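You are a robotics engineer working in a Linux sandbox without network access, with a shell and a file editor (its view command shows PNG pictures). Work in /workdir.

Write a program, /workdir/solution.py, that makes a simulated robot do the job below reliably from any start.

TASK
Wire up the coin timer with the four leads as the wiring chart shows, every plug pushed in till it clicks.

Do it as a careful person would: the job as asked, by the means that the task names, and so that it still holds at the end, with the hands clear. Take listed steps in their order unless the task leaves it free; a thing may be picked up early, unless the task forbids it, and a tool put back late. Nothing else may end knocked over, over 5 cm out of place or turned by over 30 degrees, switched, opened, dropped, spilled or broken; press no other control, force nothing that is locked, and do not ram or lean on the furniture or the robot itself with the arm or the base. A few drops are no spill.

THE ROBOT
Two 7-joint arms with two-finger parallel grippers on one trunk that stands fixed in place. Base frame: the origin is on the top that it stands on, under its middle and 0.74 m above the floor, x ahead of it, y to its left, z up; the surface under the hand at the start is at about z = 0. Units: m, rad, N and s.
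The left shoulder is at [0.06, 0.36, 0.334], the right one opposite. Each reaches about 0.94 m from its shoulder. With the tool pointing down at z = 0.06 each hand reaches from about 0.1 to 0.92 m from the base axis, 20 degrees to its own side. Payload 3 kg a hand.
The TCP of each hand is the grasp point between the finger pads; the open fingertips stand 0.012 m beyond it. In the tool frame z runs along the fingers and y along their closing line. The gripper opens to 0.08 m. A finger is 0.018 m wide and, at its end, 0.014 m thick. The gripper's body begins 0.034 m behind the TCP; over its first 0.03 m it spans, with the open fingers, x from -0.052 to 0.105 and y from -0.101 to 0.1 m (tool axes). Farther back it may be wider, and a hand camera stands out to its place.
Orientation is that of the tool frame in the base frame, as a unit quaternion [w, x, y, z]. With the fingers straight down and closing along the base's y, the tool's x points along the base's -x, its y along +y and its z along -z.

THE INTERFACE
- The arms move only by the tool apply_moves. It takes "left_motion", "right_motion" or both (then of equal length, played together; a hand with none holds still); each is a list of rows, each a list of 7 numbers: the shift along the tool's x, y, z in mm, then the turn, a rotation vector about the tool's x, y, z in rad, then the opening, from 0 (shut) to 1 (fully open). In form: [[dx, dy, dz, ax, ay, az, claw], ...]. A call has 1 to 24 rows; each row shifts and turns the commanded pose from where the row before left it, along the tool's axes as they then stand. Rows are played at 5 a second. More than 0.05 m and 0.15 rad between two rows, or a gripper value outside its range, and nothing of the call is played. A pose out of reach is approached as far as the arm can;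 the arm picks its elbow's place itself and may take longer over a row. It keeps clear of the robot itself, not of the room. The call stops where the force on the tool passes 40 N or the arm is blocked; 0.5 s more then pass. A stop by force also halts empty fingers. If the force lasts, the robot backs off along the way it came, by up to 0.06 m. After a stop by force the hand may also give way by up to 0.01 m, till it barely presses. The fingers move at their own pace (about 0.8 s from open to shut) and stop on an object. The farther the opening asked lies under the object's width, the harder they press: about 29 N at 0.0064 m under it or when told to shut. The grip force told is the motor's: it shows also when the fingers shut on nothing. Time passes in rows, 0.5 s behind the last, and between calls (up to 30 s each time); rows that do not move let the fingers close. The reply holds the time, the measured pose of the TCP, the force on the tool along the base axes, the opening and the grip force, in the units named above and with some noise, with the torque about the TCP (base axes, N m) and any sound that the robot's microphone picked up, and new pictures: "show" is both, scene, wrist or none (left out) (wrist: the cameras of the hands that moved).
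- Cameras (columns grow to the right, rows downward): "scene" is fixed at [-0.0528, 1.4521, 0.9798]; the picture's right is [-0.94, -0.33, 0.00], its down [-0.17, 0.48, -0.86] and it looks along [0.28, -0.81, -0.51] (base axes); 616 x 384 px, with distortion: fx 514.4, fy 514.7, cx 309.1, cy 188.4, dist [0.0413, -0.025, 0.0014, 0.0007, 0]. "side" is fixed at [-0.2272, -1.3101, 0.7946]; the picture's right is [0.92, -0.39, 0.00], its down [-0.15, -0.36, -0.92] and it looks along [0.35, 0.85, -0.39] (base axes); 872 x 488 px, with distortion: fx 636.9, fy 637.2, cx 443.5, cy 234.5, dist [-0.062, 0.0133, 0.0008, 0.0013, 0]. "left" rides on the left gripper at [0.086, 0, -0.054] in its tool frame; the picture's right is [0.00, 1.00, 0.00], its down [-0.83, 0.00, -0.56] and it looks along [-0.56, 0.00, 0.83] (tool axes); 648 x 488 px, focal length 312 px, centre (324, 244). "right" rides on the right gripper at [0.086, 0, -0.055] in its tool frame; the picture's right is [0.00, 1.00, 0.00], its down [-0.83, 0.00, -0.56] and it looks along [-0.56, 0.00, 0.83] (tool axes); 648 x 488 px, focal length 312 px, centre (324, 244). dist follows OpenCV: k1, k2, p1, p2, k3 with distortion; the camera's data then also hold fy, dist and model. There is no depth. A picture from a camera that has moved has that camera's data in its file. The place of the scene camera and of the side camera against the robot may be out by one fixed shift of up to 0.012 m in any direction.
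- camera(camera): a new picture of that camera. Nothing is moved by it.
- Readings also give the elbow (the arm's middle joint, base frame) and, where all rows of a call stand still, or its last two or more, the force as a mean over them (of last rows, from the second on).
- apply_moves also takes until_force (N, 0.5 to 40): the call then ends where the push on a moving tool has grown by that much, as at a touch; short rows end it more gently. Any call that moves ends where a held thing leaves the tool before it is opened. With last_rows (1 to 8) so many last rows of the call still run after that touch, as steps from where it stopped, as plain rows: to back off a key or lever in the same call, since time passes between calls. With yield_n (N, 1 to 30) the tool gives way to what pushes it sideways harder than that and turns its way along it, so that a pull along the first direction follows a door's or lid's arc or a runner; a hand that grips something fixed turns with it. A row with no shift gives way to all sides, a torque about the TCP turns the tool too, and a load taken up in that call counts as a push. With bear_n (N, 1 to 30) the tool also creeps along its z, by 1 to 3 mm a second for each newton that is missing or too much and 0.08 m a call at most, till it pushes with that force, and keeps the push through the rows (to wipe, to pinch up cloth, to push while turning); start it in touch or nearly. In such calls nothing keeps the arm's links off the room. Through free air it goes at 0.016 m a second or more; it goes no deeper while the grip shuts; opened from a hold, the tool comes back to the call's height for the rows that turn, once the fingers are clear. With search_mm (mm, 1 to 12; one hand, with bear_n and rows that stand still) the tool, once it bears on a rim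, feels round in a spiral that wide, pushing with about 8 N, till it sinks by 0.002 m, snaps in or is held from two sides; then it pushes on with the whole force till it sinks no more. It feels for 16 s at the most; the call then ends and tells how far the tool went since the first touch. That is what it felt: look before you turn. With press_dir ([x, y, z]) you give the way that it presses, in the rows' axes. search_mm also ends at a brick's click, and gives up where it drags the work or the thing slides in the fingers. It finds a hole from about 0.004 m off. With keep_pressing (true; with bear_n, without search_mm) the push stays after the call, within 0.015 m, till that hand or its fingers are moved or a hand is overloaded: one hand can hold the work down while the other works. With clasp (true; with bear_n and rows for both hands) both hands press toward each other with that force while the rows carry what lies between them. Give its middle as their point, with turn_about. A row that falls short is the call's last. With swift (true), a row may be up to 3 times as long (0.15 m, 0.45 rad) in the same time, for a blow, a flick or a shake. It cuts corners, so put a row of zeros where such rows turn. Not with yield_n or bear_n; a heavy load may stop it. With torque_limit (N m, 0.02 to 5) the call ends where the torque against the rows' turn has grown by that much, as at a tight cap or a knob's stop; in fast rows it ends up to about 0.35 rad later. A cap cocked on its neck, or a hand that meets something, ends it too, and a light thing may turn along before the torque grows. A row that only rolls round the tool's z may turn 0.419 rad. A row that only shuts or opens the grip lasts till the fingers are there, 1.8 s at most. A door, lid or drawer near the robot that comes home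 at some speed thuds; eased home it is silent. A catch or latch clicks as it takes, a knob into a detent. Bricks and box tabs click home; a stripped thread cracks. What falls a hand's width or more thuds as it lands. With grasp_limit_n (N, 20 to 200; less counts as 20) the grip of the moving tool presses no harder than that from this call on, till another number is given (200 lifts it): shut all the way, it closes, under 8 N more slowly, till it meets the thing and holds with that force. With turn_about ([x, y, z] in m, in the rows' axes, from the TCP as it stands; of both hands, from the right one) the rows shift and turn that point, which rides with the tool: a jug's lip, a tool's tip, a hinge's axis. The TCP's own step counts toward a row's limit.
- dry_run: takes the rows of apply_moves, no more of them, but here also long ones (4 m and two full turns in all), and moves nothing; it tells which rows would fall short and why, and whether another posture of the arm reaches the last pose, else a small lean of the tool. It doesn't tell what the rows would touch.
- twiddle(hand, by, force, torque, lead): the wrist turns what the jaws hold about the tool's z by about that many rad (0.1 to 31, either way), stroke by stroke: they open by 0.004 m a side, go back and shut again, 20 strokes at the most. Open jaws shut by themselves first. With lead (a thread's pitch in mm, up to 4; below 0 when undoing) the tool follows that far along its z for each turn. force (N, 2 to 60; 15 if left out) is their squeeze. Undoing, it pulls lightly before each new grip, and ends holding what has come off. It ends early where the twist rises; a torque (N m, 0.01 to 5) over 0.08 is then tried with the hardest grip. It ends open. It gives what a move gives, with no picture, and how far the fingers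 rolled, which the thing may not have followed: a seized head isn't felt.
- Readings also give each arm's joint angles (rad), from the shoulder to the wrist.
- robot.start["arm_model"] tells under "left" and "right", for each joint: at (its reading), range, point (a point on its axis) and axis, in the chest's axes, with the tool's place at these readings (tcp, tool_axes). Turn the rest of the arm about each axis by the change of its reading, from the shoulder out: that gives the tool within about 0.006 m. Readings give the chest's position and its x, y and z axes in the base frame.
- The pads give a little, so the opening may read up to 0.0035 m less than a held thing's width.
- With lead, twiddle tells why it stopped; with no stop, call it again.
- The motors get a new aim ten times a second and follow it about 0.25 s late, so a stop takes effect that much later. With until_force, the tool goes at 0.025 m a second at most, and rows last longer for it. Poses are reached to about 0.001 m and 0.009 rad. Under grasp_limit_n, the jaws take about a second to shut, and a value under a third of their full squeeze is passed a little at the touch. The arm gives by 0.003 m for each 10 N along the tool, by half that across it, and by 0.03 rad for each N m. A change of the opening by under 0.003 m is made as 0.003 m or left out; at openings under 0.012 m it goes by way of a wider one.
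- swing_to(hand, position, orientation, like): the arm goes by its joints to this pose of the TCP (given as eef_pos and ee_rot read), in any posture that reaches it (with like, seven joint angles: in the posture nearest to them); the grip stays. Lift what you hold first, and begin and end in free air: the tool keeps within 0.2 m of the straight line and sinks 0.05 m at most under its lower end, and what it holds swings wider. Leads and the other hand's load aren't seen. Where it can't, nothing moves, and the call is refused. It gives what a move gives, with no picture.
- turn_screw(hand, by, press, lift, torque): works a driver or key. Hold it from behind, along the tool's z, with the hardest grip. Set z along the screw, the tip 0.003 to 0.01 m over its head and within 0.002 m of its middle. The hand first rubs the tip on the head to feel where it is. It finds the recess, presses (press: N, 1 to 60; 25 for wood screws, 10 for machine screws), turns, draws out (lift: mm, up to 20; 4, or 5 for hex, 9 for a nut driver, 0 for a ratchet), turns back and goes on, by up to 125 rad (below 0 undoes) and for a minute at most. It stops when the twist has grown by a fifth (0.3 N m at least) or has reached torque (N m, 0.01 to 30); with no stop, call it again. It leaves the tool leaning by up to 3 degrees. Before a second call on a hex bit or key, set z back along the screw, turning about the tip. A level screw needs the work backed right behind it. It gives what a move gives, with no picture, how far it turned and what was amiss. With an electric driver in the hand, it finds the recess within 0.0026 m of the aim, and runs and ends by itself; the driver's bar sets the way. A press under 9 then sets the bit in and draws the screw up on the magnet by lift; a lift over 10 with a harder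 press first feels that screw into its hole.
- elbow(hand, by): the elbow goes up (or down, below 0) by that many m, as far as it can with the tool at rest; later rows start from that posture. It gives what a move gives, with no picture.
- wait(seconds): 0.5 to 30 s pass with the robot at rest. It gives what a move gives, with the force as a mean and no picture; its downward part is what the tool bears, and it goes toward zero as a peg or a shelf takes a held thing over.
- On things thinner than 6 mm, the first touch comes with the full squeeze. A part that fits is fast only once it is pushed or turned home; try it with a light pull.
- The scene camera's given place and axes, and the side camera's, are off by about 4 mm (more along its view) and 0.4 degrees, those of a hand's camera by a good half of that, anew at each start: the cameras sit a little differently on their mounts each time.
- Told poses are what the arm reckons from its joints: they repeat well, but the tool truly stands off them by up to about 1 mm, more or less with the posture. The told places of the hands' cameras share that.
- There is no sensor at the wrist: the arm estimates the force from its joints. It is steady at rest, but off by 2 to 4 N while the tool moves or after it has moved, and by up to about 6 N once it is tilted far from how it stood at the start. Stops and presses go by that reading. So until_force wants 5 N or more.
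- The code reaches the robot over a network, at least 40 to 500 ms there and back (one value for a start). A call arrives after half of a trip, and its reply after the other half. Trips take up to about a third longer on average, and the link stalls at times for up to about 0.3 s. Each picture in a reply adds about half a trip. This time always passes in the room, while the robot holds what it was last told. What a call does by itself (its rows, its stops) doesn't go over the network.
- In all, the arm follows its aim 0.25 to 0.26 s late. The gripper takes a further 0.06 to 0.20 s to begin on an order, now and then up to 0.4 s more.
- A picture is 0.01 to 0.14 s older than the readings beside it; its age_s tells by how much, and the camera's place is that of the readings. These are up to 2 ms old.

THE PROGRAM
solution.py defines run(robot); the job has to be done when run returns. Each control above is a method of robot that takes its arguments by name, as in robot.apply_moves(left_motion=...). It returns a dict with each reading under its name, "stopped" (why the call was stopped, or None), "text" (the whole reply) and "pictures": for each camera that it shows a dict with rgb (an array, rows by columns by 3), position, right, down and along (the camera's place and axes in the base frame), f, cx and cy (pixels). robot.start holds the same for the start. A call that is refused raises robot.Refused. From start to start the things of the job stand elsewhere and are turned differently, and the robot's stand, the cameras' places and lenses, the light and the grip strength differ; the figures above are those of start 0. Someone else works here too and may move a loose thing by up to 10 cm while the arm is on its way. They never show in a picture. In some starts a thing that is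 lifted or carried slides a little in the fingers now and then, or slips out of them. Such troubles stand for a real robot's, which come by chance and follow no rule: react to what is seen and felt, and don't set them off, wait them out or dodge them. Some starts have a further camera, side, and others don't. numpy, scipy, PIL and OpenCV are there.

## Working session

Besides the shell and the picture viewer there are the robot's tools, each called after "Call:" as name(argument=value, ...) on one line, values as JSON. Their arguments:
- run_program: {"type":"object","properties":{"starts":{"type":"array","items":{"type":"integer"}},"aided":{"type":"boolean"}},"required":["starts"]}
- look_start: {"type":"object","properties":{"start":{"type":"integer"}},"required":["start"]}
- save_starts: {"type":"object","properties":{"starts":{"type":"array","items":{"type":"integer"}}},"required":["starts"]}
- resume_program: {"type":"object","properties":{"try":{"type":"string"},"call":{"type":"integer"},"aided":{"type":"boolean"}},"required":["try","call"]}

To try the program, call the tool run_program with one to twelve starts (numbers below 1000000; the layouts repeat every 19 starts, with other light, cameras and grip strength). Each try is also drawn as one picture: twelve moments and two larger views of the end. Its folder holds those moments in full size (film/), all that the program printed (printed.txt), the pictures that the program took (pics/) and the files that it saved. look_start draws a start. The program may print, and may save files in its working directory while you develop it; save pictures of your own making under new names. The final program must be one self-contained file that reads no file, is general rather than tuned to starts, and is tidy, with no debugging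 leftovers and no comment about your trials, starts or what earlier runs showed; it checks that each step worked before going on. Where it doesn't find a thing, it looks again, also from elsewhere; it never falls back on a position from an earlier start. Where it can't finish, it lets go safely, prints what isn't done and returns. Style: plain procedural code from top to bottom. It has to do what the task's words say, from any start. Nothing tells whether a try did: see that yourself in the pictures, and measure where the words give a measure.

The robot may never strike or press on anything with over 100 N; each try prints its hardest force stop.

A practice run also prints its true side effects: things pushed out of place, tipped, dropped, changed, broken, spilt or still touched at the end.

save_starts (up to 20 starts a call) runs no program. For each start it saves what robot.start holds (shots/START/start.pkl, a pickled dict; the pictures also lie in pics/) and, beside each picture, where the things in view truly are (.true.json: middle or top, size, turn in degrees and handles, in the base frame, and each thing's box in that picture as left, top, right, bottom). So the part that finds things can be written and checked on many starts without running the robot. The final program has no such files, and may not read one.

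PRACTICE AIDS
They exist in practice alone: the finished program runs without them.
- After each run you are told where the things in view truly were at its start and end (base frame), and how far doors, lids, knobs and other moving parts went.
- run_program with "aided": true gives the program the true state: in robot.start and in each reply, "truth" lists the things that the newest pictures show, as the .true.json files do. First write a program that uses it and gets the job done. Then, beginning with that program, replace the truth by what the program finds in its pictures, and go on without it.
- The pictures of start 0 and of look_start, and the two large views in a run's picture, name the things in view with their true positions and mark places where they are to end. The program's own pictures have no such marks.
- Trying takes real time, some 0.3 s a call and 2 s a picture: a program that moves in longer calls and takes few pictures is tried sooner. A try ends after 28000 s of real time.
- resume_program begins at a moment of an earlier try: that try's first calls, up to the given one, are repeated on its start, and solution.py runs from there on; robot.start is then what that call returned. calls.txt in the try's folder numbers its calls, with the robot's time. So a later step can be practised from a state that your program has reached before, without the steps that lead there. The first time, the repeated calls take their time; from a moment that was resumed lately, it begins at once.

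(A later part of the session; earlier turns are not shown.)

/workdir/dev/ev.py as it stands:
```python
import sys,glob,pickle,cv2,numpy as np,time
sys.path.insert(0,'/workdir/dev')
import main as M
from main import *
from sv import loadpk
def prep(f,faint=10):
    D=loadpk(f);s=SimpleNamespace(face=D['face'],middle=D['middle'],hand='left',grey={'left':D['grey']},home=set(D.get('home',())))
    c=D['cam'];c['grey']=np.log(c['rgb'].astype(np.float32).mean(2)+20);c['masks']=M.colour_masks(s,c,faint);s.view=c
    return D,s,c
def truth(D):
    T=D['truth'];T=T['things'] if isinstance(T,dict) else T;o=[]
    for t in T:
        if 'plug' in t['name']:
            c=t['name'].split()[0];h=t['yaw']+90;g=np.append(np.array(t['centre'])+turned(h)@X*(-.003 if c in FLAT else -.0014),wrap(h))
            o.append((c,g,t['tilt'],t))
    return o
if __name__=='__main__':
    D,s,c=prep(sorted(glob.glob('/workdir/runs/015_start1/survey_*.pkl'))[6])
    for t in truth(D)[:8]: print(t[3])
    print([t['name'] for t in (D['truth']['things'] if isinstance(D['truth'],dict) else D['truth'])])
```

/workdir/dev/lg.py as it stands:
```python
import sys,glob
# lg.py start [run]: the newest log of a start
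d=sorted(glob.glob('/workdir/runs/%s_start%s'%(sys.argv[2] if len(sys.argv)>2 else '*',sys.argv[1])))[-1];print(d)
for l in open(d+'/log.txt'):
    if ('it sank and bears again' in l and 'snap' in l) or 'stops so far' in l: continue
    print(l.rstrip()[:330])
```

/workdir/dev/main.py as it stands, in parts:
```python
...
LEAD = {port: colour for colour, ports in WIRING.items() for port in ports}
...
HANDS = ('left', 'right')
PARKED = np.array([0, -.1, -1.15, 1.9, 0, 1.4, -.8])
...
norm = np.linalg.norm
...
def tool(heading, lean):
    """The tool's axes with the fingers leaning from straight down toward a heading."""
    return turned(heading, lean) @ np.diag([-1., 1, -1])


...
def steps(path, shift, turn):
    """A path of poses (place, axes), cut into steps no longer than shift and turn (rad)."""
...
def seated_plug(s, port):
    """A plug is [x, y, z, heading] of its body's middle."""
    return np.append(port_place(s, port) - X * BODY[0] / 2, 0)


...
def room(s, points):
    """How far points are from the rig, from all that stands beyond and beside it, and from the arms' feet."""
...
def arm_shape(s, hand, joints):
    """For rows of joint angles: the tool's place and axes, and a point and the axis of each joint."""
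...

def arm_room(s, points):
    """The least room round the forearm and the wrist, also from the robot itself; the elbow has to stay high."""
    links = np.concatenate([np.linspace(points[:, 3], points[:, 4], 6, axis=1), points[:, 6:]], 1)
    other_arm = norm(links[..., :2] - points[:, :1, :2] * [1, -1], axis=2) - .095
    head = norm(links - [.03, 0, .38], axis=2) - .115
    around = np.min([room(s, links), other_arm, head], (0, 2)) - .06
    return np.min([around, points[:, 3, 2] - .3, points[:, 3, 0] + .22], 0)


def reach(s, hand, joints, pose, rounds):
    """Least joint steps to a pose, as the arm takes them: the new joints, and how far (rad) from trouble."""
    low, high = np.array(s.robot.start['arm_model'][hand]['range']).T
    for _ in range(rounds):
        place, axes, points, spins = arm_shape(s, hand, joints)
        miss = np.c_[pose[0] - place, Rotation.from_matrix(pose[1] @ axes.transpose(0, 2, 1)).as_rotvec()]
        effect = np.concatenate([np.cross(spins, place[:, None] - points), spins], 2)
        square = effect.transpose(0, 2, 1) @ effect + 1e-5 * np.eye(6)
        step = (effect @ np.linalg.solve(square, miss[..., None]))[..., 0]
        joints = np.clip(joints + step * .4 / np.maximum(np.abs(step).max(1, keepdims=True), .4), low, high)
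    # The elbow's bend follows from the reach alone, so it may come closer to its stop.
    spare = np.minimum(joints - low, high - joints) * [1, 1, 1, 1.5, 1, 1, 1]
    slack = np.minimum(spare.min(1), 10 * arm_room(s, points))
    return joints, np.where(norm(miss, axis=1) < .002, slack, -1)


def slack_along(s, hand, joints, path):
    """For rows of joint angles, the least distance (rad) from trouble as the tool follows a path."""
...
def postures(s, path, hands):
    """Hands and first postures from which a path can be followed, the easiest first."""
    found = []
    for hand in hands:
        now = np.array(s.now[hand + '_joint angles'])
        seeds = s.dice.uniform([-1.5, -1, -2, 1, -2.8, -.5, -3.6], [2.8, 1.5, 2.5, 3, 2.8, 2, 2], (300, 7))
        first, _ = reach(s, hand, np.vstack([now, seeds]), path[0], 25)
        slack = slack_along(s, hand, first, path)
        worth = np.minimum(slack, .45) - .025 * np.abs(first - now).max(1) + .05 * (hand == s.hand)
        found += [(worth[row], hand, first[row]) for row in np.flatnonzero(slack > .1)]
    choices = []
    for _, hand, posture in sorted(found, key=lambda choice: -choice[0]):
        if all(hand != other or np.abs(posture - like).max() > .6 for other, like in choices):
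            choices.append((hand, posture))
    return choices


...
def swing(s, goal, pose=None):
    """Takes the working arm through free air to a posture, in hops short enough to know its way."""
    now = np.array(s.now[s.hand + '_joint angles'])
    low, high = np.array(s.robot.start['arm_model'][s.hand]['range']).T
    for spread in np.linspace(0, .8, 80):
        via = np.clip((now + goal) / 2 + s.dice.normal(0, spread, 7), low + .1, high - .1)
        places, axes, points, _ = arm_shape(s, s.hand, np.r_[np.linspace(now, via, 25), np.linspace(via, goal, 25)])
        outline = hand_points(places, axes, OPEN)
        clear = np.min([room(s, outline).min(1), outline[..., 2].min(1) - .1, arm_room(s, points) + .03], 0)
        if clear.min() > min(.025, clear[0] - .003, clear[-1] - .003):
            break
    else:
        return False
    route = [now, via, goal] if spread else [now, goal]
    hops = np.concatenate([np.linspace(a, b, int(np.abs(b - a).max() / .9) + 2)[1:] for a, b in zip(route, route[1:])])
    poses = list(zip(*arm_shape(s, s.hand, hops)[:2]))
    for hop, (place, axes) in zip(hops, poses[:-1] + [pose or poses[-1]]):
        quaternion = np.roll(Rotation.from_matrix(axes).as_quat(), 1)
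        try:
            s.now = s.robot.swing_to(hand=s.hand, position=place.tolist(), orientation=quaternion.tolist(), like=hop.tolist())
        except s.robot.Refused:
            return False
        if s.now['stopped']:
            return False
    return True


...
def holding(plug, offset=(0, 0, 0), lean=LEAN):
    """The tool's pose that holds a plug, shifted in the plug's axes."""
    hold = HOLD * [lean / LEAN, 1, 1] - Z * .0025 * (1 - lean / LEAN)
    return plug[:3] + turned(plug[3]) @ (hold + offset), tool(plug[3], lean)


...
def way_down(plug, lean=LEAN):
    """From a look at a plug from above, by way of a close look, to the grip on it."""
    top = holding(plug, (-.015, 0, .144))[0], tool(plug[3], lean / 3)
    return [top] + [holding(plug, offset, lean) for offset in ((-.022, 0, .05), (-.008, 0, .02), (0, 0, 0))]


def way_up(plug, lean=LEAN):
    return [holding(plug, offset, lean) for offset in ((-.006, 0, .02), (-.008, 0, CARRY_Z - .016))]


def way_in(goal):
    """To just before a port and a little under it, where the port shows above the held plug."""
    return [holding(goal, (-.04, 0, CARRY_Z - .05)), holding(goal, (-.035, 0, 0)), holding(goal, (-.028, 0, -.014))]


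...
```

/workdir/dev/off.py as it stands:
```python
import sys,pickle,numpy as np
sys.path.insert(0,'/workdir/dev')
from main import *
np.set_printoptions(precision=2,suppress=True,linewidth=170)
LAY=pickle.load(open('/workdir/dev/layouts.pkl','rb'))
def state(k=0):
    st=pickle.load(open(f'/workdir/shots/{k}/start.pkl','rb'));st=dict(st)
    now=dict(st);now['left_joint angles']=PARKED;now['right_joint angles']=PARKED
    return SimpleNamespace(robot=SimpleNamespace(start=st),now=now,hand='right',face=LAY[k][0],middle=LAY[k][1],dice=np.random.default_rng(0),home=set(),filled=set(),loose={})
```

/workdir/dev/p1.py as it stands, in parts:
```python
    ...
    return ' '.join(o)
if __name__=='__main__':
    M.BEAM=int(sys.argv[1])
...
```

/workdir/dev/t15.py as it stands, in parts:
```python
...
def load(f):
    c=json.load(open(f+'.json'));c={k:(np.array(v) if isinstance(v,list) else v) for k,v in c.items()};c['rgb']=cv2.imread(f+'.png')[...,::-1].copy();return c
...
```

```bash
cd /workdir/dev; ls ../runs/015_start0 | grep -v pkl; python e8.py | cut -c1-200; python - <<'E'
from off import *
s=state(0)
for h in HANDS:
    m=s.robot.start['arm_model'][h];print(h,np.round(m['range'],2).tolist())
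    print(arm_shape(s,h,PARKED[None])[2][0].round(3).tolist())
E
```

```text
calls.txt
film
film.png
log.txt
pics
printed.txt
solution.py
0 l [ 0.8 -0.7 -1.3  3.  -1.2  0.6  0.3] tcp [36 39 14] pole 365 @[ 6 36 33] other 720 | pole 365 @[ 6 36 33] other 720  it found no
0 l [ 0.8 -0.8 -1.3  3.  -1.2  0.6  0.3] tcp [38 37 16] pole 365 @[ 6 36 33] other 720 | pole 365 @[ 6 36 33] other 720  it found no
5 r [ 1.8  0.7 -0.7  1.7  0.1  1.   1.8] tcp [34 23 16] pole 273 @[ 19 -20  64] other 519 | pole 101 @[ 8 -6 51] other 247  it found no
5 r [-1.3 -0.7  2.4  1.7  0.1  1.   1.8] tcp [34 23 18] pole 87 @[ 7 -5 62] other 280 | pole 95 @[ 8 -6 51] other 242  it found no
5 r [-1.5 -0.9  2.7  1.3  0.   0.9  1.3] tcp [29 37 15] pole 142 @[11 -9 53] other 317 | pole 92 @[ 9 -3 46] other 158  it found no
5 r [ 1.6  0.9 -0.5  1.3  0.   0.9  1.3] tcp [35 35 17] pole 246 @[ 21 -12  57] other 362 | pole 111 @[10 -5 47] other 208  it found no
5 r [ 1.5  0.8 -0.3  1.3 -0.2  0.9  1.4] tcp [32 37 21] pole 246 @[ 21 -12  57] other 362 | pole 126 @[12 -4 49] other 197  it found no
5 r [-1.5 -0.8  2.7  1.4 -0.   0.8  1.1] tcp [29 37 19] pole 70 @[ 6 -3 62] other 180 | pole 99 @[ 9 -4 49] other 175  it found no
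5 r [ 1.6  0.8 -0.4  1.4  0.   0.8  1.1] tcp [30 37 18] pole 265 @[ 24 -12  60] other 403 | pole 107 @[10 -4 48] other 183  it found no
5 r [ 1.4  0.8 -0.2  1.4 -0.2  0.8  1.2] tcp [33 35 16] pole 265 @[ 24 -12  60] other 403 | pole 146 @[14 -5 48] other 223  it found no
5 r [-1.5 -0.8  2.7  1.4  0.   0.8  1. ] tcp [29 37 19] pole 81 @[ 8 -3 59] other 202 | pole 99 @[ 9 -4 49] other 175  it found no
5 r [ 1.9  0.4 -0.6  2.   0.4  0.8  1.6] tcp [20 23 19] pole 217 @[ 19 -10  57] other 307 | pole 102 @[10 -4 51] other 198  it found no
5 r [ 1.8  0.4 -0.6  2.   0.3  0.8  1.7] tcp [26 21 19] pole 154 @[15 -5 48] other 251 | pole 132 @[12 -6 52] other 254  it found no
5 r [-1.1 -0.5  2.4  2.   0.5  0.8  1.6] tcp [20 23 17] pole 116 @[11 -5 56] other 257 | pole 78 @[ 7 -2 49] other 202  it found no
5 r [-1.1 -0.5  2.3  2.   0.5  0.8  1.5] tcp [26 22 19] pole 83 @[ 8 -4 58] other 232 | pole 99 @[ 9 -5 51] other 243  it found no
5 r [ 1.8  0.4 -0.5  2.   0.3  0.8  1.7] tcp [20 23 18] pole 196 @[18 -7 55] other 272 | pole 110 @[10 -4 51] other 206  it found no
5 r [ 1.9  0.4 -0.6  2.   0.3  0.8  1.6] tcp [21 23 19] pole 129 @[12 -4 49] other 244 | pole 102 @[10 -4 51] other 200  it found no
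5 l [-1.1 -0.8  1.3  3.   1.4  0.6 -0.7] tcp [37 44 16] pole 358 @[-2 36 51] other 720 | pole 140 @[ 4 14 57] other 537  it found no
5 l [ 0.9 -1.1 -1.4  2.9 -1.5  1.   1.1] tcp [40 42 17] pole 365 @[ 6 36 33] other 720 | pole 365 @[ 6 36 33] other 720  it found no
5 r [ 1.7  0.9 -0.5  1.4  0.1  0.9  1.2] tcp [28 34 12] pole 167 @[ 13 -10  57] other 366 | pole 81 @[ 8 -3 46] other 164  it found no
5 r [-1.5 -0.9  2.6  1.4  0.1  0.9  1.2] tcp [34 32 13] pole 75 @[ 7 -4 64] other 232 | pole 103 @[ 9 -5 47] other 215  it found no
5 r [-1.5 -0.9  2.7  1.4  0.   0.9  1.2] tcp [29 33 11] pole 75 @[ 7 -4 64] other 232 | pole 93 @[ 9 -3 45] other 177  it found no
5 r [ 1.5  0.8 -0.3  1.4 -0.1  0.9  1.3] tcp [32 34 16] pole 265 @[ 24 -12  60] other 403 | pole 126 @[12 -5 48] other 204  it found no
5 r [ 1.5  0.9 -0.3  1.3 -0.1  1.   1.5] tcp [31 34 12] pole 265 @[ 24 -12  60] other 403 | pole 122 @[11 -5 46] other 193  it found no
5 r [-1.5 -0.8  2.6  1.5  0.1  0.7  1. ] tcp [36 34 18] pole 101 @[ 9 -4 60] other 258 | pole 112 @[10 -5 49] other 232  it found no
5 r [ 1.6  0.8 -0.4  1.5 -0.   0.7  1.1] tcp [30 35 15] pole 254 @[ 22 -12  61] other 391 | pole 108 @[10 -5 48] other 198  it found no
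5 r [ 1.4  0.7 -0.2  1.5 -0.2  0.7  1.2] tcp [33 35 19] pole 254 @[ 22 -12  61] other 391 | pole 150 @[14 -5 50] other 230  it found no
5 r [-1.5 -0.8  2.6  1.6  0.2  0.6  0.7] tcp [36 32 14] pole 49 @[ 5 -2 58] other 165 | pole 114 @[ 9 -7 49] other 250  it found no
5 r [ 1.7  0.8 -0.6  1.6  0.2  0.6  0.7] tcp [36 32 16] pole 244 @[ 22 -11  60] other 370 | pole 103 @[ 9 -5 49] other 239  it found no
5 r [ 1.5  0.7 -0.3  1.6 -0.1  0.6  0.9] tcp [32 34 17] pole 244 @[ 22 -11  60] other 370 | pole 134 @[12 -5 50] other 223  it found no
5 r [-1.5 -0.8  2.6  1.6  0.1  0.6  0.8] tcp [36 32 14] pole 217 @[ 19 -11  69] other 378 | pole 114 @[ 9 -7 49] other 250  it found no
8 r [ 1.6  1.  -0.7  1.1  0.3  0.9  1.1] tcp [41 39 23] pole 198 @[ 17 -10  57] other 390 | pole 120 @[10 -6 45] other 246  it found no
8 r [-1.5 -1.   2.5  1.1  0.3  0.9  1.1] tcp [35 41 21] pole 58 @[ 6 -1 56] other 195 | pole 103 @[10 -4 45] other 199  it found no
8 r [-1.6 -1.   2.6  1.2  0.1  0.9  1.1] tcp [40 35 14] pole 58 @[ 6 -1 56] other 195 | pole 125 @[11 -6 45] other 245  it found no
8 r [ 1.5  1.  -0.4  1.2  0.1  0.9  1.2] tcp [35 36 11] pole 260 @[ 22 -15  58] other 436 | pole 127 @[11 -6 44] other 222  it found no
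8 l [ 0.6 -0.7 -1.3  2.9 -1.2  0.5  0.5] tcp [40 48 18] pole 365 @[ 6 36 33] other 720 | pole 365 @[ 6 36 33] other 720  it found no
8 l [ 0.6 -0.6 -1.3  2.9 -1.2  0.5  0.5] tcp [39 49 16] pole 365 @[ 6 36 33] other 720 | pole 365 @[ 6 36 33] other 720  it found no
8 l [ 0.6 -0.7 -1.3  2.9 -1.3  0.6  0.5] tcp [39 50 16] pole 365 @[ 6 36 33] other 720 | pole 365 @[ 6 36 33] other 720  it found no
8 l [-1.3 -0.7  1.2  2.9  1.3  0.6 -1. ] tcp [40 49 18] pole 349 @[-5 35 59] other 719 | pole 186 @[ 9 17 59] other 572  it found no
[[ 0.06 -0.36  0.33]
 [ 0.06 -0.36  0.33]
 [ 0.03 -0.36  0.65]
 [ 0.06 -0.44  0.65]
 [ 0.22 -0.79  0.62]
 [ 0.22 -0.79  0.62]
 [ 0.27 -0.86  0.51]]
left [[-2.86, 2.86], [-1.73, 1.73], [-2.86, 2.86], [0.1, 3.04], [-2.86, 2.86], [-0.58, 3.12], [-3.65, 2.08]]
[[0.06, 0.36, 0.334], [0.06, 0.36, 0.334], [0.028, 0.36, 0.648], [0.062, 0.435, 0.652], [0.225, 0.791, 0.622], [0.225, 0.791, 0.622], [0.265, 0.855, 0.506]]
right [[-2.86, 2.86], [-1.73, 1.73], [-2.86, 2.86], [0.1, 3.04], [-2.86, 2.86], [-0.58, 3.12], [-3.65, 2.08]]
[[0.06, -0.36, 0.334], [0.06, -0.36, 0.334], [0.028, -0.36, 0.648], [0.062, -0.435, 0.652], [0.225, -0.791, 0.622], [0.225, -0.791, 0.622], [0.266, -0.855, 0.506]]
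```

View /workdir/start0/pics/000_scene.png

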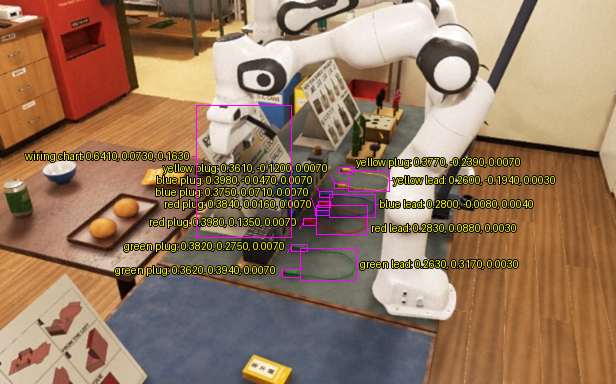

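```bash
cd /workdir/dev; python - <<'E'
t=open('main.py').read()
a=t.index('def arm_room(');b=t.index('def reach(')
t=t[:a]+'''def arm_room(s, points):
    """The least room round the forearm and the wrist, also from the other arm; the elbow has to stay high."""
    links = np.concatenate([np.linspace(points[:, 3], points[:, 4], 5, axis=1), points[:, 6:]], 1)
    other_arm = norm(links[..., :2] - points[:, :1, :2] * [1, -1], axis=2) - .095
    return np.min([np.minimum(room(s, links), other_arm).min(1) - .06, points[:, 3, 2] - .3, points[:, 3, 0] + .22], 0)


def swing_room(points):
    """How much farther the forearm is from the chest than a swing by the joints needs."""
    return norm(np.linspace(points[:, 3], points[:, 4], 9, axis=1) - [.03, 0, .38], axis=2).min(1) - .18


'''+t[b:]
t=t.replace('''        slack = slack_along(s, hand, first, path)
        worth''','''        slack = np.minimum(slack_along(s, hand, first, path), .1 + 10 * swing_room(arm_shape(s, hand, first)[2]))
        worth''')
t=t.replace("arm_room(s, points) + .03], 0)","arm_room(s, points) + .03, swing_room(points) + .03], 0)")
t=t.replace("tool(plug[3], lean / 3)","tool(plug[3], lean * 2 / 3)")
open('main.py','w').write(t)
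E
export OMP_NUM_THREADS=1; (timeout 560 python p2.py 0 8 10 17 > /tmp/a.txt 2>&1 & timeout 560 python p2.py 1 5 6 15 > /tmp/b.txt 2>&1; wait); cat /tmp/a.txt /tmp/b.txt | cut -c1-700
```

```text
0 n30 bR:l bL(150,-187):l xrL(150,150) rL(100,150):r rR:r yL(100,-87):l yR(100,-162)NO rL:r yR(100,-162)NO gR(50,113):r yR(100,-162)NO xgL(100,200) gL(100,200):r yR(100,-162)NO gR(125,-50):r yR(100,-162)NO gL:r yR(100,-162)NO yL(50,-112):l yR(100,-225)NO xyR(150,-225) gR:l+24 yR(100,-225)NO xyR(150,-225) yR(150,-225)NO yR(50,-200)NO yL(100,-87):l yR(100,-225)NO xyR(150,-225) yR(150,-225)NO yR(50,-200)NO yL(100,-87):r yR(100,-225)NO xyR(150,-225) yR(150,-225)NO yR(50,-200)NO yL(100,-87):r yR(100,-225)NO xyR(150,-225) yR(150,-225)NO yR(50,-200)NO yL(100,-87):r yR(100,-225)NO xyR(150,-225) yR(150,-225)NO yR(50,-200)NO yL(100,-87):r yR(100,-225)NO xyR(150,-225) yR(150,-225)NO yR(50,-200)NO yL(10
8 n30 bR:l-12 xrL(50,150) xrL(100,150) xrL(150,150) bL(50,-125):l-12 xrL(50,150) xrL(100,150) xrL(150,150) xrL(50,100) rL(100,150):r rR:r rLNO gR(50,38):r+12 xgL(100,200) gL(50,113):l-24 gR(100,-50):r+24 gR(100,-50):r gR(100,-50):r gR(100,-50):r gR(100,-50):r gR(100,-50):r gR(100,-50):r gR(100,-50):r gR(100,-50):r gR(100,-50):r gR(100,-50):r gR(100,-50):r gR(100,-50):r gR(100,-50):r gR(100,-50):r gR(100,-50):r gR(100,-50):r gR(100,-50):r gR(100,-50):r gR(100,-50):r gR(100,-50):r gR(100,-50):r gR(100,-50):r gR(100,-50):r hops 138 60s
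10 n30 yL(100,-125):r gR(100,100):r bL:r bR:l-12 xgL(100,200) gL(50,200):r gR(125,-50):r gR(125,-50):l gR(125,-50):l gR(125,-50):l gR(125,-50):l gR(125,-50):l gR(125,-50):l gR(125,-50):l gR(125,-50):l gR(125,-50):l gR(125,-50):l gR(125,-50):l gR(125,-50):l gR(125,-50):l gR(125,-50):l gR(125,-50):l gR(125,-50):l gR(125,-50):l gR(125,-50):l gR(125,-50):l gR(125,-50):l gR(125,-50):l gR(125,-50):l gR(125,-50):l gR(125,-50):l hops 142 45s
17 n30 bL(100,-75):l xgR(150,-50) rR(75,38):l xgR(150,-50) xbR(125,-262) gR(150,-50):ll0 rR:l gLNO gL(100,38):r rL:r bL:r gL:l+12 yL(150,-100):l yR(100,-200)NO yR(50,-200)NO yR(150,-187)NO yR(75,-238)NO yL(150,-100):r yR(100,-200)NO yR(50,-200)NO xyR(150,-187) yR(75,-238)NO yR(150,-187)NO yL(150,-100):r yR(100,-200)NO yR(50,-200)NO yR(150,-187)NO yR(75,-238)NO yL(150,-100):r yR(100,-200)NO yR(50,-200)NO xyR(150,-187) yR(75,-238)NO yR(150,-187)NO yL(150,-100):r yR(100,-200)NO yR(50,-200)NO xyR(150,-187) yR(75,-238)NO yR(150,-187)NO yL(150,-100):r yR(100,-200)NO yR(50,-200)NO yR(150,-187)NO yR(75,-238)NO yL(150,-100):r yR(100,-200)NO xyR(50,-200) yR(50,-200)NO xyR(150,-187) yR(75,-238)NO yR(15
1 n16 yL(150,-75):l bR:l bL(100,-100):l-24 gR(75,-50):r gL(50,113):r gR:r+12 gL(50,25):r-24 rL:r+12 rR:l-24 bL:l yR(100,-200)NO yL(50,-112):l yR(100,-200):l-12 xyL(125,50) yL(125,50):l gL:l yR:l yL:r hops 87 20s
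5 n30 yL(125,-50):r bR(100,-150):r bL:r bR:l+24 xrL(100,263) rLNO xrL(125,300) xrL(75,300) xrL(150,188) xrL(50,263) xrL(100,150) xrL(50,163) rL(100,263):r+12 gR(100,113):r xgL(100,200) xyL(150,50) xrL(100,263) yL(150,50):r xgL(100,200) gL(50,200)NO gL(100,200):l-24l0 gR(125,-50):r gL:r+12 rRNO gR(75,-125):r yR:r rLNO xrL(100,225) xrL(100,313) rL(50,288)NO xrL(50,238) gR:r rLNO rR(75,100):r rLNO xrL(100,263) xrL(100,313) xrL(100,213) xrL(50,263) rL(50,313)NO rR(75,100):r rLNO xrL(100,263) xrL(100,313) xrL(100,213) xrL(50,263) xrL(50,313) xrL(50,213) xrL(150,263) rR(75,100):r rLNO xrL(100,263) xrL(100,313) xrL(100,213) xrL(50,263) rL(50,313)NO rR(75,100):r rLNO xrL(100,263) xrL(100,313) xrL(10
6 n30 rR:r gR(100,113):r bR:l xgL(150,188) bL:l xgL(150,188) xgL(125,225) gL(50,225)NO gL(100,200)NO yL(50,-112)NO gR(100,113):ll0 xgL(150,188) xgL(125,225) gL(50,225)NO gL(100,200)NO yL(50,-112):r yR(100,-200):l xgL(150,188) xgL(125,225) gL(50,225)NO gL(100,200)NO xyL(150,50) yL(150,50):l xgL(150,188) xgL(125,225) gL(50,225)NO gL(100,200)NO gR(100,113):ll0 xgL(150,188) xgL(125,225) gL(50,225)NO gL(100,200)NO gR(100,113):ll0 xgL(150,188) xgL(125,225) gL(50,225)NO gL(100,200)NO gR(100,113):ll0 xgL(150,188) xgL(125,225) gL(50,225)NO gL(100,200)NO gR(100,113):ll0 xgL(150,188) xgL(125,225) gL(50,225)NO gL(100,200)NO gR(100,113):ll0 xgL(150,188) xgL(125,225) gL(50,225)NO gL(100,200)NO gR(100,113)
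15 n16 bL:l-12 xrL(150,213) rLNO xrL(100,88) rL(50,75):r gR(150,-50):rl0 xrL(100,250) yL(100,-112):r yR(100,-200)NO xrL(100,250) rL:l-24 yR(100,-200)NO rR:r+24 yR(100,-200)NO yR(150,-225)NO yR(50,-200)NO yL(75,-37):r yR(50,-112):r yL(100,125):r yR:r yL(50,163):r bR:l yL:r gL:r gRNO gR(100,-162):l gR:r hops 115 32s
```

```bash
cd /workdir/dev; python - <<'E'
import pickle,cv2,numpy as np,glob,json
ims=[]
for k in (0,1,5,8,14,17):
    f=glob.glob(f'/workdir/shots/{k}/pics/*side.png')
    if not f: f=glob.glob(f'/workdir/shots/{k}/pics/*scene.png')
    im=cv2.imread(f[0]);im=cv2.resize(im,(654,366));cv2.putText(im,str(k),(5,25),0,.8,(0,0,255),2);ims.append(im)
cv2.imwrite('s.png',np.vstack([np.hstack(ims[i:i+2]) for i in(0,2,4)]))
T=json.load(open(glob.glob('/workdir/shots/0/pics/*side.true.json')[0]));T=T['things'] if isinstance(T,dict) else T
print([t['name'] for t in T])
E
```

```text
['green lead', 'green plug', 'green plug', 'red lead', 'red plug', 'red plug', 'blue lead', 'blue plug', 'blue plug', 'yellow lead', 'yellow plug', 'yellow plug', 'wiring chart']
```

View /workdir/dev/s.png

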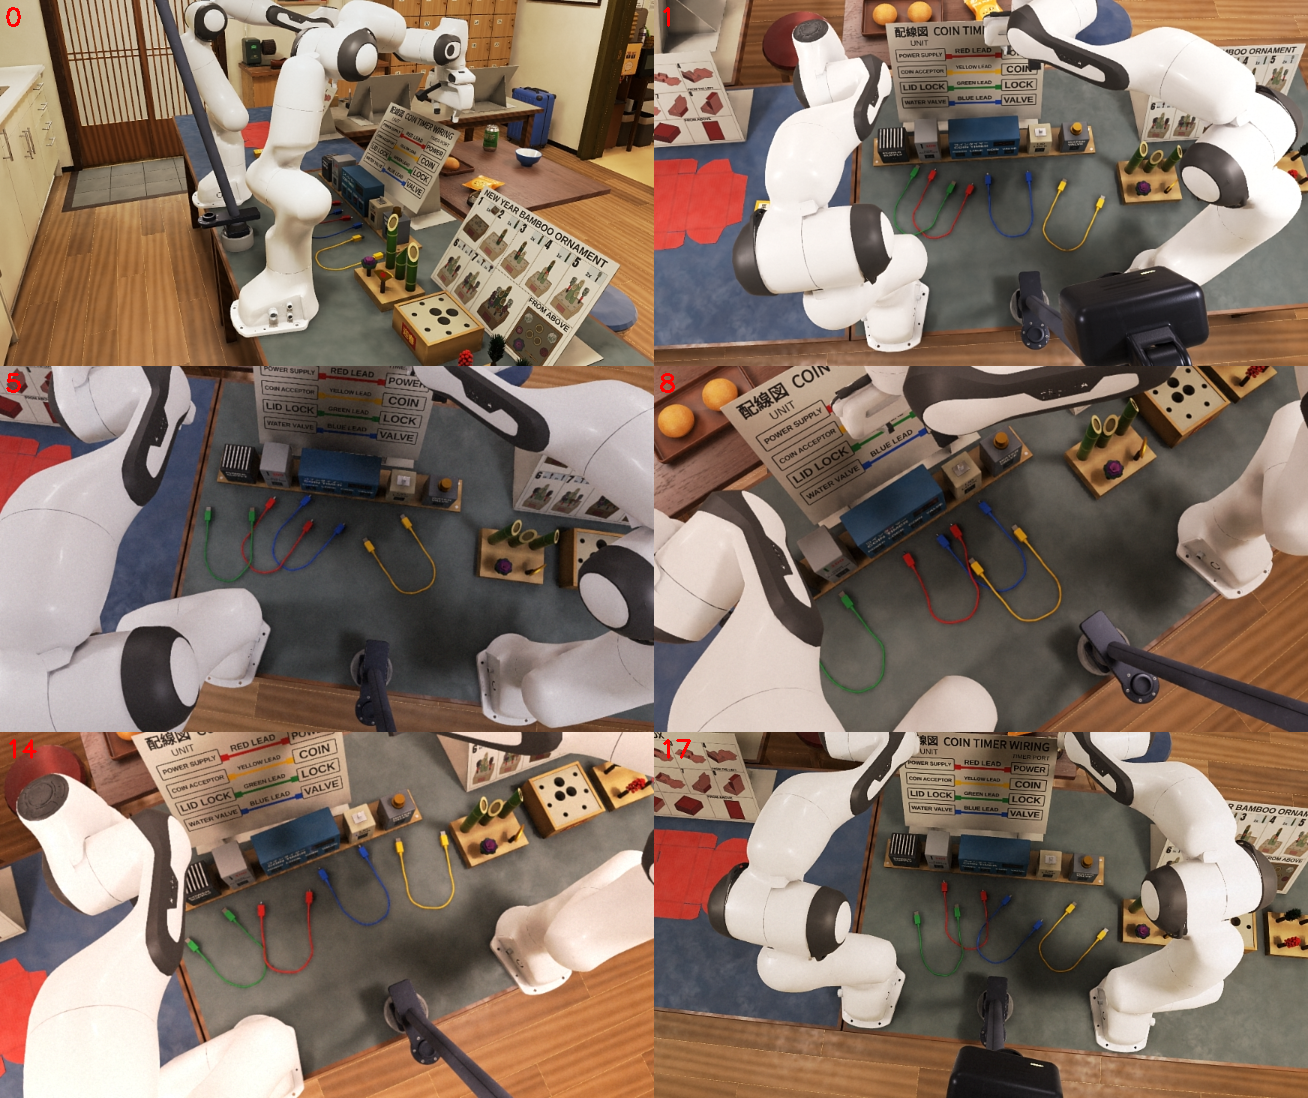

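```bash
cd /workdir/dev; for k in 5 8; do python lg.py $k 015 | grep -E "pick|push|CONNECT|SHIFT" | cut -c1-110 | head -24; done; cat t24.py
```

```text
  26 #16 CONNECT rL None
  72 #32 SHIFT rL l True
 114 #54   pick rR r skew24 [93 80 -27] w 15.1 err [-2.1 -0.0 0.0] -1
 150 #61   push False [14.4 -2.1 9.3] inhand 2.62 true [6.8 0.0 0.3] 91 0 port [0.0 -1.0 -1.3] 0.547
 187 #77 CONNECT rR False
 208 #89   pick yL r skew-12 [127 -104 27] w 15.2 err [1.0 -0.9 0.0] -1
 241 #96   push True [2.2 0.9 -1.7] inhand -3.64 true [1.0 -0.6 -0.4] 90 1 port [0.0 -1.2 -0.5] 0.38
 248 #101 CONNECT bR None
 248 #101 SHIFT bR r None
 281 #113 CONNECT gR None
 303 #122 SHIFT gR r True
 321 #133   pick yR r skew12 [56 -58 -35] w 15.4 err [0.2 1.2 -2.0] -2
 345 #140   push False [-4.6 0.5 4.7] inhand 0.453 true [-0.1 0.5 0.9] 80 -1 port [0.0 0.0 -2.3] 0.656
 360 #148 CONNECT yR False
 366 #152 CONNECT bR None
 467 #198 SHIFT bR r True
 476 #204 CONNECT rL None
 541 #223 SHIFT rL l True
 561 #235   pick bR l skew-24 [59 -31 38] w 15 err [-0.3 0.5 0.0] 1
 596 #242   push True [-0.1 0.5 5.4] inhand 1.28 true [2.5 0.2 -3.2] 96 0 port [0.0 2.0 -0.3] 0.728
 673 #280   pick gR r skew24 None w 32.8 (g [88 212 1] z7 90 14)
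 673 #280 CONNECT gR False
 705 #293 SHIFT gR r True
 738 #306 SHIFT rL r True
  53 #31   pick rL l skew24 [49 35 21] w 15 err [-0.2 -1.1 0.0] 0
  78 #37   push True [-4.6 -0.2 3.2] inhand 2.51 true [4.9 0.2 -1.0] 90 2 port [0.0 -2.0 0.0] 0.677
 114 #57   pick yL r skew0 [149 -78 2] w 14.9 err [-0.7 0.4 0.0] 0
 155 #65   push False [-3.2 2.0 -1.6] inhand -3.93 true [1.4 0.1 -0.7] 88 0 port [0.0 -0.7 0.0] 0.529
 188 #77 CONNECT yL False
 218 #94   pick bR l skew0 [47 -171 4] w 15 err [-1.4 -0.3 0.0] 0
 235 #100   push True [-2.0 -0.5 3.0] inhand 3.09 true [1.8 1.0 0.8] 90 1 port [0.0 1.5 0.3] 0.546
 286 #127   pick gR r skew0 [48 190 5] w 15 err [0.3 0.4 0.0] 1
 314 #133   push True [-0.3 0.4 -1.3] inhand -2.18 true [0.1 -0.3 0.2] 90 0 port [0.0 1.3 -0.3] 0.444
 321 #138 CONNECT rR None
 373 #163 SHIFT rR l False
 397 #178   pick gL r skew0 None w 25.9 (g [98 137 62] z8 87 17)
 397 #178 CONNECT gL False
 403 #182 CONNECT rR None
 428 #194 SHIFT rR l False
 469 #217   pick yL r skew0 [49 -86 -8] w 15 err [1.1 0.7 -2.0] 1
 506 #223   push False [-11.4 0.9 -1.5] inhand 3.65 true [-2.2 0.1 1.9] 78 0 port [0.0 -0.7 -1.5] 0.412
 527 #230   push False [-11.4 7.1 5.1] inhand 3.65 true [-1.4 -0.2 1.9] 78 -1 port [0.0 -0.7 -1.3] 0.446
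 538 #237 CONNECT yL False
 556 #248   pick yR r skew24 [33 -84 -15] w 15 err [1.8 0.3 0.0] 1
 573 #254   push True [-0.5 -0.2 -1.8] inhand -2.02 true [-0.3 0.2 -0.1] 89 0 port [0.0 0.5 -0.3] 0.477
 580 #259 CONNECT bL None
 612 #273 SHIFT bL l False
 618 #277 CONNECT bL None
from off import *
import main
s=state(5)
rng=np.random.default_rng(0)
seeds=rng.uniform([-2.8, -1.7, -2.8, 1, -2.8, -.5, -3.6], [2.8, 1.7, 2.8, 3, 2.8, 2, 2], (500, 7))
ys=np.arange(.5,-.01,-.05)
def row(x,z,l,h,hand):
    o=''
    for y in ys:
        j,q=reach(s,hand,seeds,(np.array([x,y,z]),tool(h,l)),25)
        n=q[np.abs(j[:,4])<1.4];f=q[np.abs(j[:,4])>=1.4]
        c=lambda a:'.' if not len(a) or a.max()<.02 else str(int(min(9,a.max()*10)))
        o+=c(n)+c(f)+' '
    return o
print(' '*20,' '.join('%2d'%abs(round(y*100)) for y in ys))
for hand in('left','right'):
  for x,z,l,h in ((.413,.051,30,0),(.385,.037,30,0),(.36,.09,30,0),(.36,.016,30,0),(.32,.016,30,0),(.32,.16,20,0),(.36,.16,20,0)):
    print(hand[0],'%.2f %2d %3d x=%.2f'%(z,l,h,x),row(x,z,l,h,hand))
for k in (5,8):
    s=state(k);g=seated_plug(s,'POWER SUPPLY')
    for hand in('left','right'):
        for path in ([holding(g)],way_in(g)+[holding(g)]):
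            print(k,hand,len(path),[(j.round(1).tolist(),slack_along(s,h,j[None],path)[0].round(2)) for h,j in postures(s,path,[hand])[:2]])
```

```bash
cd /workdir/dev; cat > p4.py <<'E'
from off import *
import main
s=state(5)
rng=np.random.default_rng(0)
seeds=rng.uniform([-2.8, -1.7, -2.8, 1, -2.8, -.5, -3.6], [2.8, 1.7, 2.8, 3, 2.8, 2, 2], (600, 7))
ys=np.arange(.5,-.46,-.05)
def why(hand,j):
    low, high = np.array(s.robot.start['arm_model'][hand]['range']).T
    sp=(np.minimum(j - low, high - j) * [1, 1, 1, 1.5, 1, 1, 1]);points=arm_shape(s,hand,j[None])[2]
    links = np.concatenate([np.linspace(points[:, 3], points[:, 4], 5, axis=1), points[:, 6:]], 1)
    oa = norm(links[..., :2] - points[:, :1, :2] * [1, -1], axis=2) - .095
    v=np.r_[sp,10*(room(s,links).min()-.06),10*(oa.min()-.06),10*(points[0,3,2]-.3),10*(points[0,3,0]+.22)]
    return '1234567roeb'[v.argmin()]
def row(x,z,l,h,hand):
    o=''
    for y in ys:
        j,q=reach(s,hand,seeds,(np.array([x,y,z]),tool(h,l)),25)
        for m in (np.abs(j[:,4])<1.2,np.abs(j[:,4])>=1.2):
            if not m.any() or q[m].max()<-.5: o+='. '
            else: o+=('%d'%min(9,q[m].max()*10) if q[m].max()>0 else '-')+(why(hand,j[m][q[m].argmax()]) if q[m].max()<.3 else ' ')
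        o+='|'
    return o
print(' '*18,' '.join('%4d'%(round(y*100)) for y in ys))
for hand in('left',):
  for x,z,l,h in ((.413,.051,30,0),(.385,.037,30,0),(.36,.09,30,0),(.36,.016,30,0),(.33,.016,30,0),(.28,.016,30,0),(.33,.016,30,45),(.33,.016,30,-45),(.33,.016,10,0),(.33,.016,10,45),(.33,.016,10,-45),(.28,.016,10,0),(.32,.16,20,0),(.28,.16,20,0)):
    print(hand[0],'%.2f %2d %3d x%.2f'%(z,l,h,x),row(x,z,l,h,hand))
E
python p4.py
```

```text
                     50   45   40   35   30   25   20   15   10    5    0   -5  -10  -15  -20  -25  -30  -35  -40  -45
l 0.05 30   0 x0.41 . 1r|. 1r|. 1r|. 1r|. 1r|. 1r|. 1r|061r|1r1r|1r1r|1r1r|1r16|1r17|1r17|-r-r|. . |. . |. . |. . |. . |
l 0.04 30   0 x0.39 . 4 |. 3 |. 25|. 25|. 25|. 2r|. 3 |064 |164 |3 4 |4 4 |4 16|4 07|2r07|-r-r|. . |. . |. . |. . |. . |
l 0.09 30   0 x0.36 . 3 |. 24|. 24|. 14|. 24|. 3 |. 4 |145 |245 |4 5 |5 26|6 16|6 07|2r07|-r-r|. . |. . |. . |. . |. . |
l 0.02 30   0 x0.36 . 3 |. 25|. 15|. 15|. 14|. 24|. 3 |. 4 |164 |264 |4 3 |5 26|5 06|2r07|-r-r|. . |. . |. . |. . |. . |
l 0.02 30   0 x0.33 . 3 |. 25|. 15|. 05|. 14|. 24|. 3 |. 4 |165 |265 |3 3 |4 25|4 -r|2r-e|-r-r|. . |. . |. . |. . |. . |
l 0.02 30   0 x0.28 . 24|. 15|. . |. . |. 04|. 14|. 3 |. 4 |166 |3 5 |2r07|2r1r|2706|2r. |-r. |. . |. . |. . |. . |. . |
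l 0.02 30  45 x0.33 . 24|. 24|. 3 |. 3 |065 |244 |3 3 |3 27|3 27|2727|2727|1r27|1717|-r-r|. . |. . |. . |. . |. . |. . |
l 0.02 30 -45 x0.33 3 4 |143 |043 |. 3 |. 24|. 24|. 25|. 25|. 3 |. 4 |. 4 |064 |164 |264 |0r0r|-r-r|. . |. . |. . |. . |
l 0.02 10   0 x0.33 165 |064 |063 |. 4 |044 |045 |165 |3 5 |4 5 |5 5 |5 5 |5 17|5 17|2r17|-r-r|. . |. . |. . |. . |. . |
l 0.02 10  45 x0.33 144 |044 |044 |064 |144 |244 |3 4 |4 4 |4 4 |4 2r|4 17|4 17|4 07|1r07|-r-r|. . |. . |. . |. . |. . |
l 0.02 10 -45 x0.33 3 4 |244 |144 |044 |044 |064 |164 |264 |3 4 |4 4 |4 4 |4 4 |4 4 |3 3 |-r-r|. . |. . |. . |. . |. . |
l 0.02 10   0 x0.28 -44 |. 3 |. 24|. 24|. 25|. 3 |044 |165 |3 5 |5 6 |6 4 |7 05|7 07|2r07|-r-r|. . |. . |. . |. . |. . |
l 0.16 20   0 x0.32 . 26|. 26|. 25|. 24|. 24|. 26|. 26|0416|2424|4 4 |5 17|7 17|7 17|2r17|-r-r|. . |. . |. . |. . |. . |
l 0.16 20   0 x0.28 . 26|. 14|. 05|. 04|. 14|. 24|. 25|. 16|141b|3 3 |5 2r|6 07|7 -e|2r07|-r-r|. . |. . |. . |. . |. . |
```

```bash
cd /workdir/dev; cat > p5.py <<'E'
from off import *
import main,time
backs=np.array([.05,.075,.1,.125,.15]);ys=np.arange(.35,-.351,-.025)
def table(s,goal,head,hand,lean=30):
    seeds=s.dice.uniform([-1.5, -1, -2, 1, -2.8, -.5, -3.6], [2.8, 1.5, 2.5, 3, 2.8, 2, 2], (300, 7))
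    back=[holding(goal)]+way_in(goal)[::-1]
    j,_=reach(s,hand,seeds,back[0],25);q=np.full(len(j),9.)
    for pose in steps(back,.025,.1):
        j,h=reach(s,hand,j,pose,3);q=np.minimum(q,h)
    keep=[]
    for r in np.argsort(-q):
        if q[r]>.03 and all(np.abs(j[r]-j[k]).max()>.35 for k in keep): keep.append(r)
    keep=keep[:24]
    sp=np.array([[s.face-b,s.middle+y,.007,head] for b in backs for y in ys])
    if not keep: return np.zeros((len(backs),len(ys)))-1,0
    J=np.repeat(j[keep],len(sp),0);Q=np.repeat(q[keep],len(sp));P=np.tile(sp[:,:3],(len(keep),1))
    def go(place,ax,n=2):
        nonlocal J
        g=Q>0
        if g.any(): J[g],h=reach(s,hand,J[g],(place[g],ax),n);Q[g]=np.minimum(Q[g],h)
    z=np.array([0,0,0,head]);up=way_up(z,lean);a=back[-1][0]
    for t in np.linspace(0,1,13)[1:]: go(a+(P+up[1][0]-a)*t,tool(head*t,lean),3)
    for p,ax in steps(up[::-1]+way_down(z,lean)[::-1],.04,.1): go(P+p,ax,2)
    Q=np.minimum(Q,.1+10*swing_room(arm_shape(s,hand,J)[2]))
    return Q.reshape(len(keep),len(backs),-1).max(0),len(keep)
if __name__=='__main__':
  for k in map(int,sys.argv[1].split(',')):
    s=state(k)
    for i in map(int,sys.argv[2].split(',')):
        port=list(LEAD)[i];print(k,port,'middle',s.middle,'y from 350 to -350 by 25; left|right');rows=['']*5
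        for head in(0,20,40):
            T=[table(s,seated_plug(s,port),head*(1-2*(i%2)),h)[0] for h in HANDS]
            for b in range(5): rows[b]+=''.join(('B' if l>.1 and r>.1 else 'L' if l>.1 else 'R' if r>.1 else 'l' if l>.03 else 'r' if r>.03 else '.') for l,r in zip(T[0][b],T[1][b]))+'  '
        print('\n'.join(rows),flush=True)
E
export OMP_NUM_THREADS=1; (time python p5.py 5,8 0,2,5,7 > /tmp/a.txt 2>&1 & python p5.py 0,17 0,2,5,7 > /tmp/b.txt 2>&1; wait); cat /tmp/a.txt /tmp/b.txt
```

```text
5 POWER SUPPLY middle 0.14 y from 350 to -350 by 25; left|right
.............................  .............................  .............................  
.............................  .............................  .............................  
.............................  .............................  .............................  
.............................  .............................  .............................  
.............................  .............................  .............................  
5 COIN ACCEPTOR middle 0.14 y from 350 to -350 by 25; left|right
.............................  .............................  .............................  
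.............................  .............................  .............................  
.............................  .............................  .............................  
.............................  .............................  .............................  
.............................  .............................  .............................  
5 LID LOCK middle 0.14 y from 350 to -350 by 25; left|right
.............................  .............................  .............................  
.............................  .............................  .............................  
.............................  .............................  .............................  
.............................  .............................  .............................  
.............................  .............................  .............................  
5 WATER VALVE middle 0.14 y from 350 to -350 by 25; left|right
.............................  .............................  .............................  
.............................  .............................  .............................  
.............................  .............................  .............................  
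.............................  .............................  .............................  
.............................  .............................  .............................  
8 POWER SUPPLY middle 0.19 y from 350 to -350 by 25; left|right
.............................  .............................  .............................  
.............................  .............................  .............................  
.............................  .............................  .............................  
.............................  .............................  .............................  
.............................  .............................  .............................  
8 COIN ACCEPTOR middle 0.19 y from 350 to -350 by 25; left|right
.............................  .............................  .............................  
.............................  .............................  .............................  
.............................  .............................  .............................  
.............................  .............................  .............................  
.............................  .............................  .............................  
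8 LID LOCK middle 0.19 y from 350 to -350 by 25; left|right
.............................  .............................  .............................  
.............................  .............................  .............................  
.............................  .............................  .............................  
.............................  .............................  .............................  
.............................  .............................  .............................  
8 WATER VALVE middle 0.19 y from 350 to -350 by 25; left|right
.............................  .............................  .............................  
.............................  .............................  .............................  
.............................  .............................  .............................  
.............................  .............................  .............................  
.............................  .............................  .............................  
0 POWER SUPPLY middle 0.09 y from 350 to -350 by 25; left|right
.............................  .............................  .............................  
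.............................  .............................  .............................  
.............................  .............................  .............................  
.............................  .............................  .............................  
.............................  .............................  .............................  
0 COIN ACCEPTOR middle 0.09 y from 350 to -350 by 25; left|right
.............................  .............................  .............................  
.............................  .............................  .............................  
.............................  .............................  .............................  
.............................  .............................  .............................  
.............................  .............................  .............................  
0 LID LOCK middle 0.09 y from 350 to -350 by 25; left|right
.............................  .............................  .............................  
.............................  .............................  .............................  
.............................  .............................  .............................  
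.............................  .............................  .............................  
.............................  .............................  .............................  
0 WATER VALVE middle 0.09 y from 350 to -350 by 25; left|right
.............................  .............................  .............................  
.............................  .............................  .............................  
.............................  .............................  .............................  
.............................  .............................  .............................  
.............................  .............................  .............................  
17 POWER SUPPLY middle 0.04 y from 350 to -350 by 25; left|right
.............................  .............................  .............................  
.............................  .............................  .............................  
.............................  .............................  .............................  
.............................  .............................  .............................  
.............................  .............................  .............................  
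17 COIN ACCEPTOR middle 0.04 y from 350 to -350 by 25; left|right
.............................  .............................  .............................  
.............................  .............................  .............................  
.............................  .............................  .............................  
.............................  .............................  .............................  
.............................  .............................  .............................  
17 LID LOCK middle 0.04 y from 350 to -350 by 25; left|right
.............................  .............................  .............................  
.............................  .............................  .............................  
.............................  .............................  .............................  
.............................  .............................  .............................  
.............................  .............................  .............................  
17 WATER VALVE middle 0.04 y from 350 to -350 by 25; left|right
.............................  .............................  .............................  
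.............................  .............................  .............................  
.............................  .............................  .............................  
.............................  .............................  .............................  
.............................  .............................  .............................  
real	0m16.307s
user	0m15.479s
sys	0m0.487s
```

```bash
cd /workdir/dev; sed -i 's/^    z=np.array(\[0,0,0,head\]);/    dbg=lambda n:len(sys.argv)>3 and print(n,len(keep),(Q>.03).mean())\n    z=np.array([0,0,0,head]);/; s/^    Q=np.minimum(Q,.1+10/    dbg("b");Q=np.minimum(Q,.1+10/; s/^    for p,ax in steps(up/    dbg("a")\n    for p,ax in steps(up/' p5.py; python p5.py 0 2 d | head -12; python - <<'E'
from off import *
s=state(0);g=seated_plug(s,'COIN ACCEPTOR')
seeds=s.dice.uniform([-1.5, -1, -2, 1, -2.8, -.5, -3.6], [2.8, 1.5, 2.5, 3, 2.8, 2, 2], (300, 7))
j,q=reach(s,'right',seeds,holding(g),25);print(np.sort(q)[-5:])
for pose in steps([holding(g)]+way_in(g)[::-1],.025,.1):
    j,h=reach(s,'right',j,pose,3);print(pose[0],np.sort(h)[-3:])
E
```

```text
0 COIN ACCEPTOR middle 0.09 y from 350 to -350 by 25; left|right
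a 8 0.25
b 8 0.0
a 8 0.46293103448275863
b 8 0.0
a 9 0.16475095785440613
b 9 0.0
a 6 0.593103448275862
b 6 0.0
a 9 0.12643678160919541
b 9 0.0
a 8 0.5465517241379311
[0.17 0.17 0.17 0.17 0.17]
[0.41 0.25 0.05] [0.17 0.17 0.17]
[0.4  0.25 0.04] [0.31 0.31 0.31]
[0.39 0.25 0.04] [0.45 0.45 0.45]
[0.38 0.25 0.05] [0.52 0.52 0.52]
[0.38 0.25 0.07] [0.54 0.54 0.54]
[0.37 0.25 0.08] [0.57 0.57 0.57]
```

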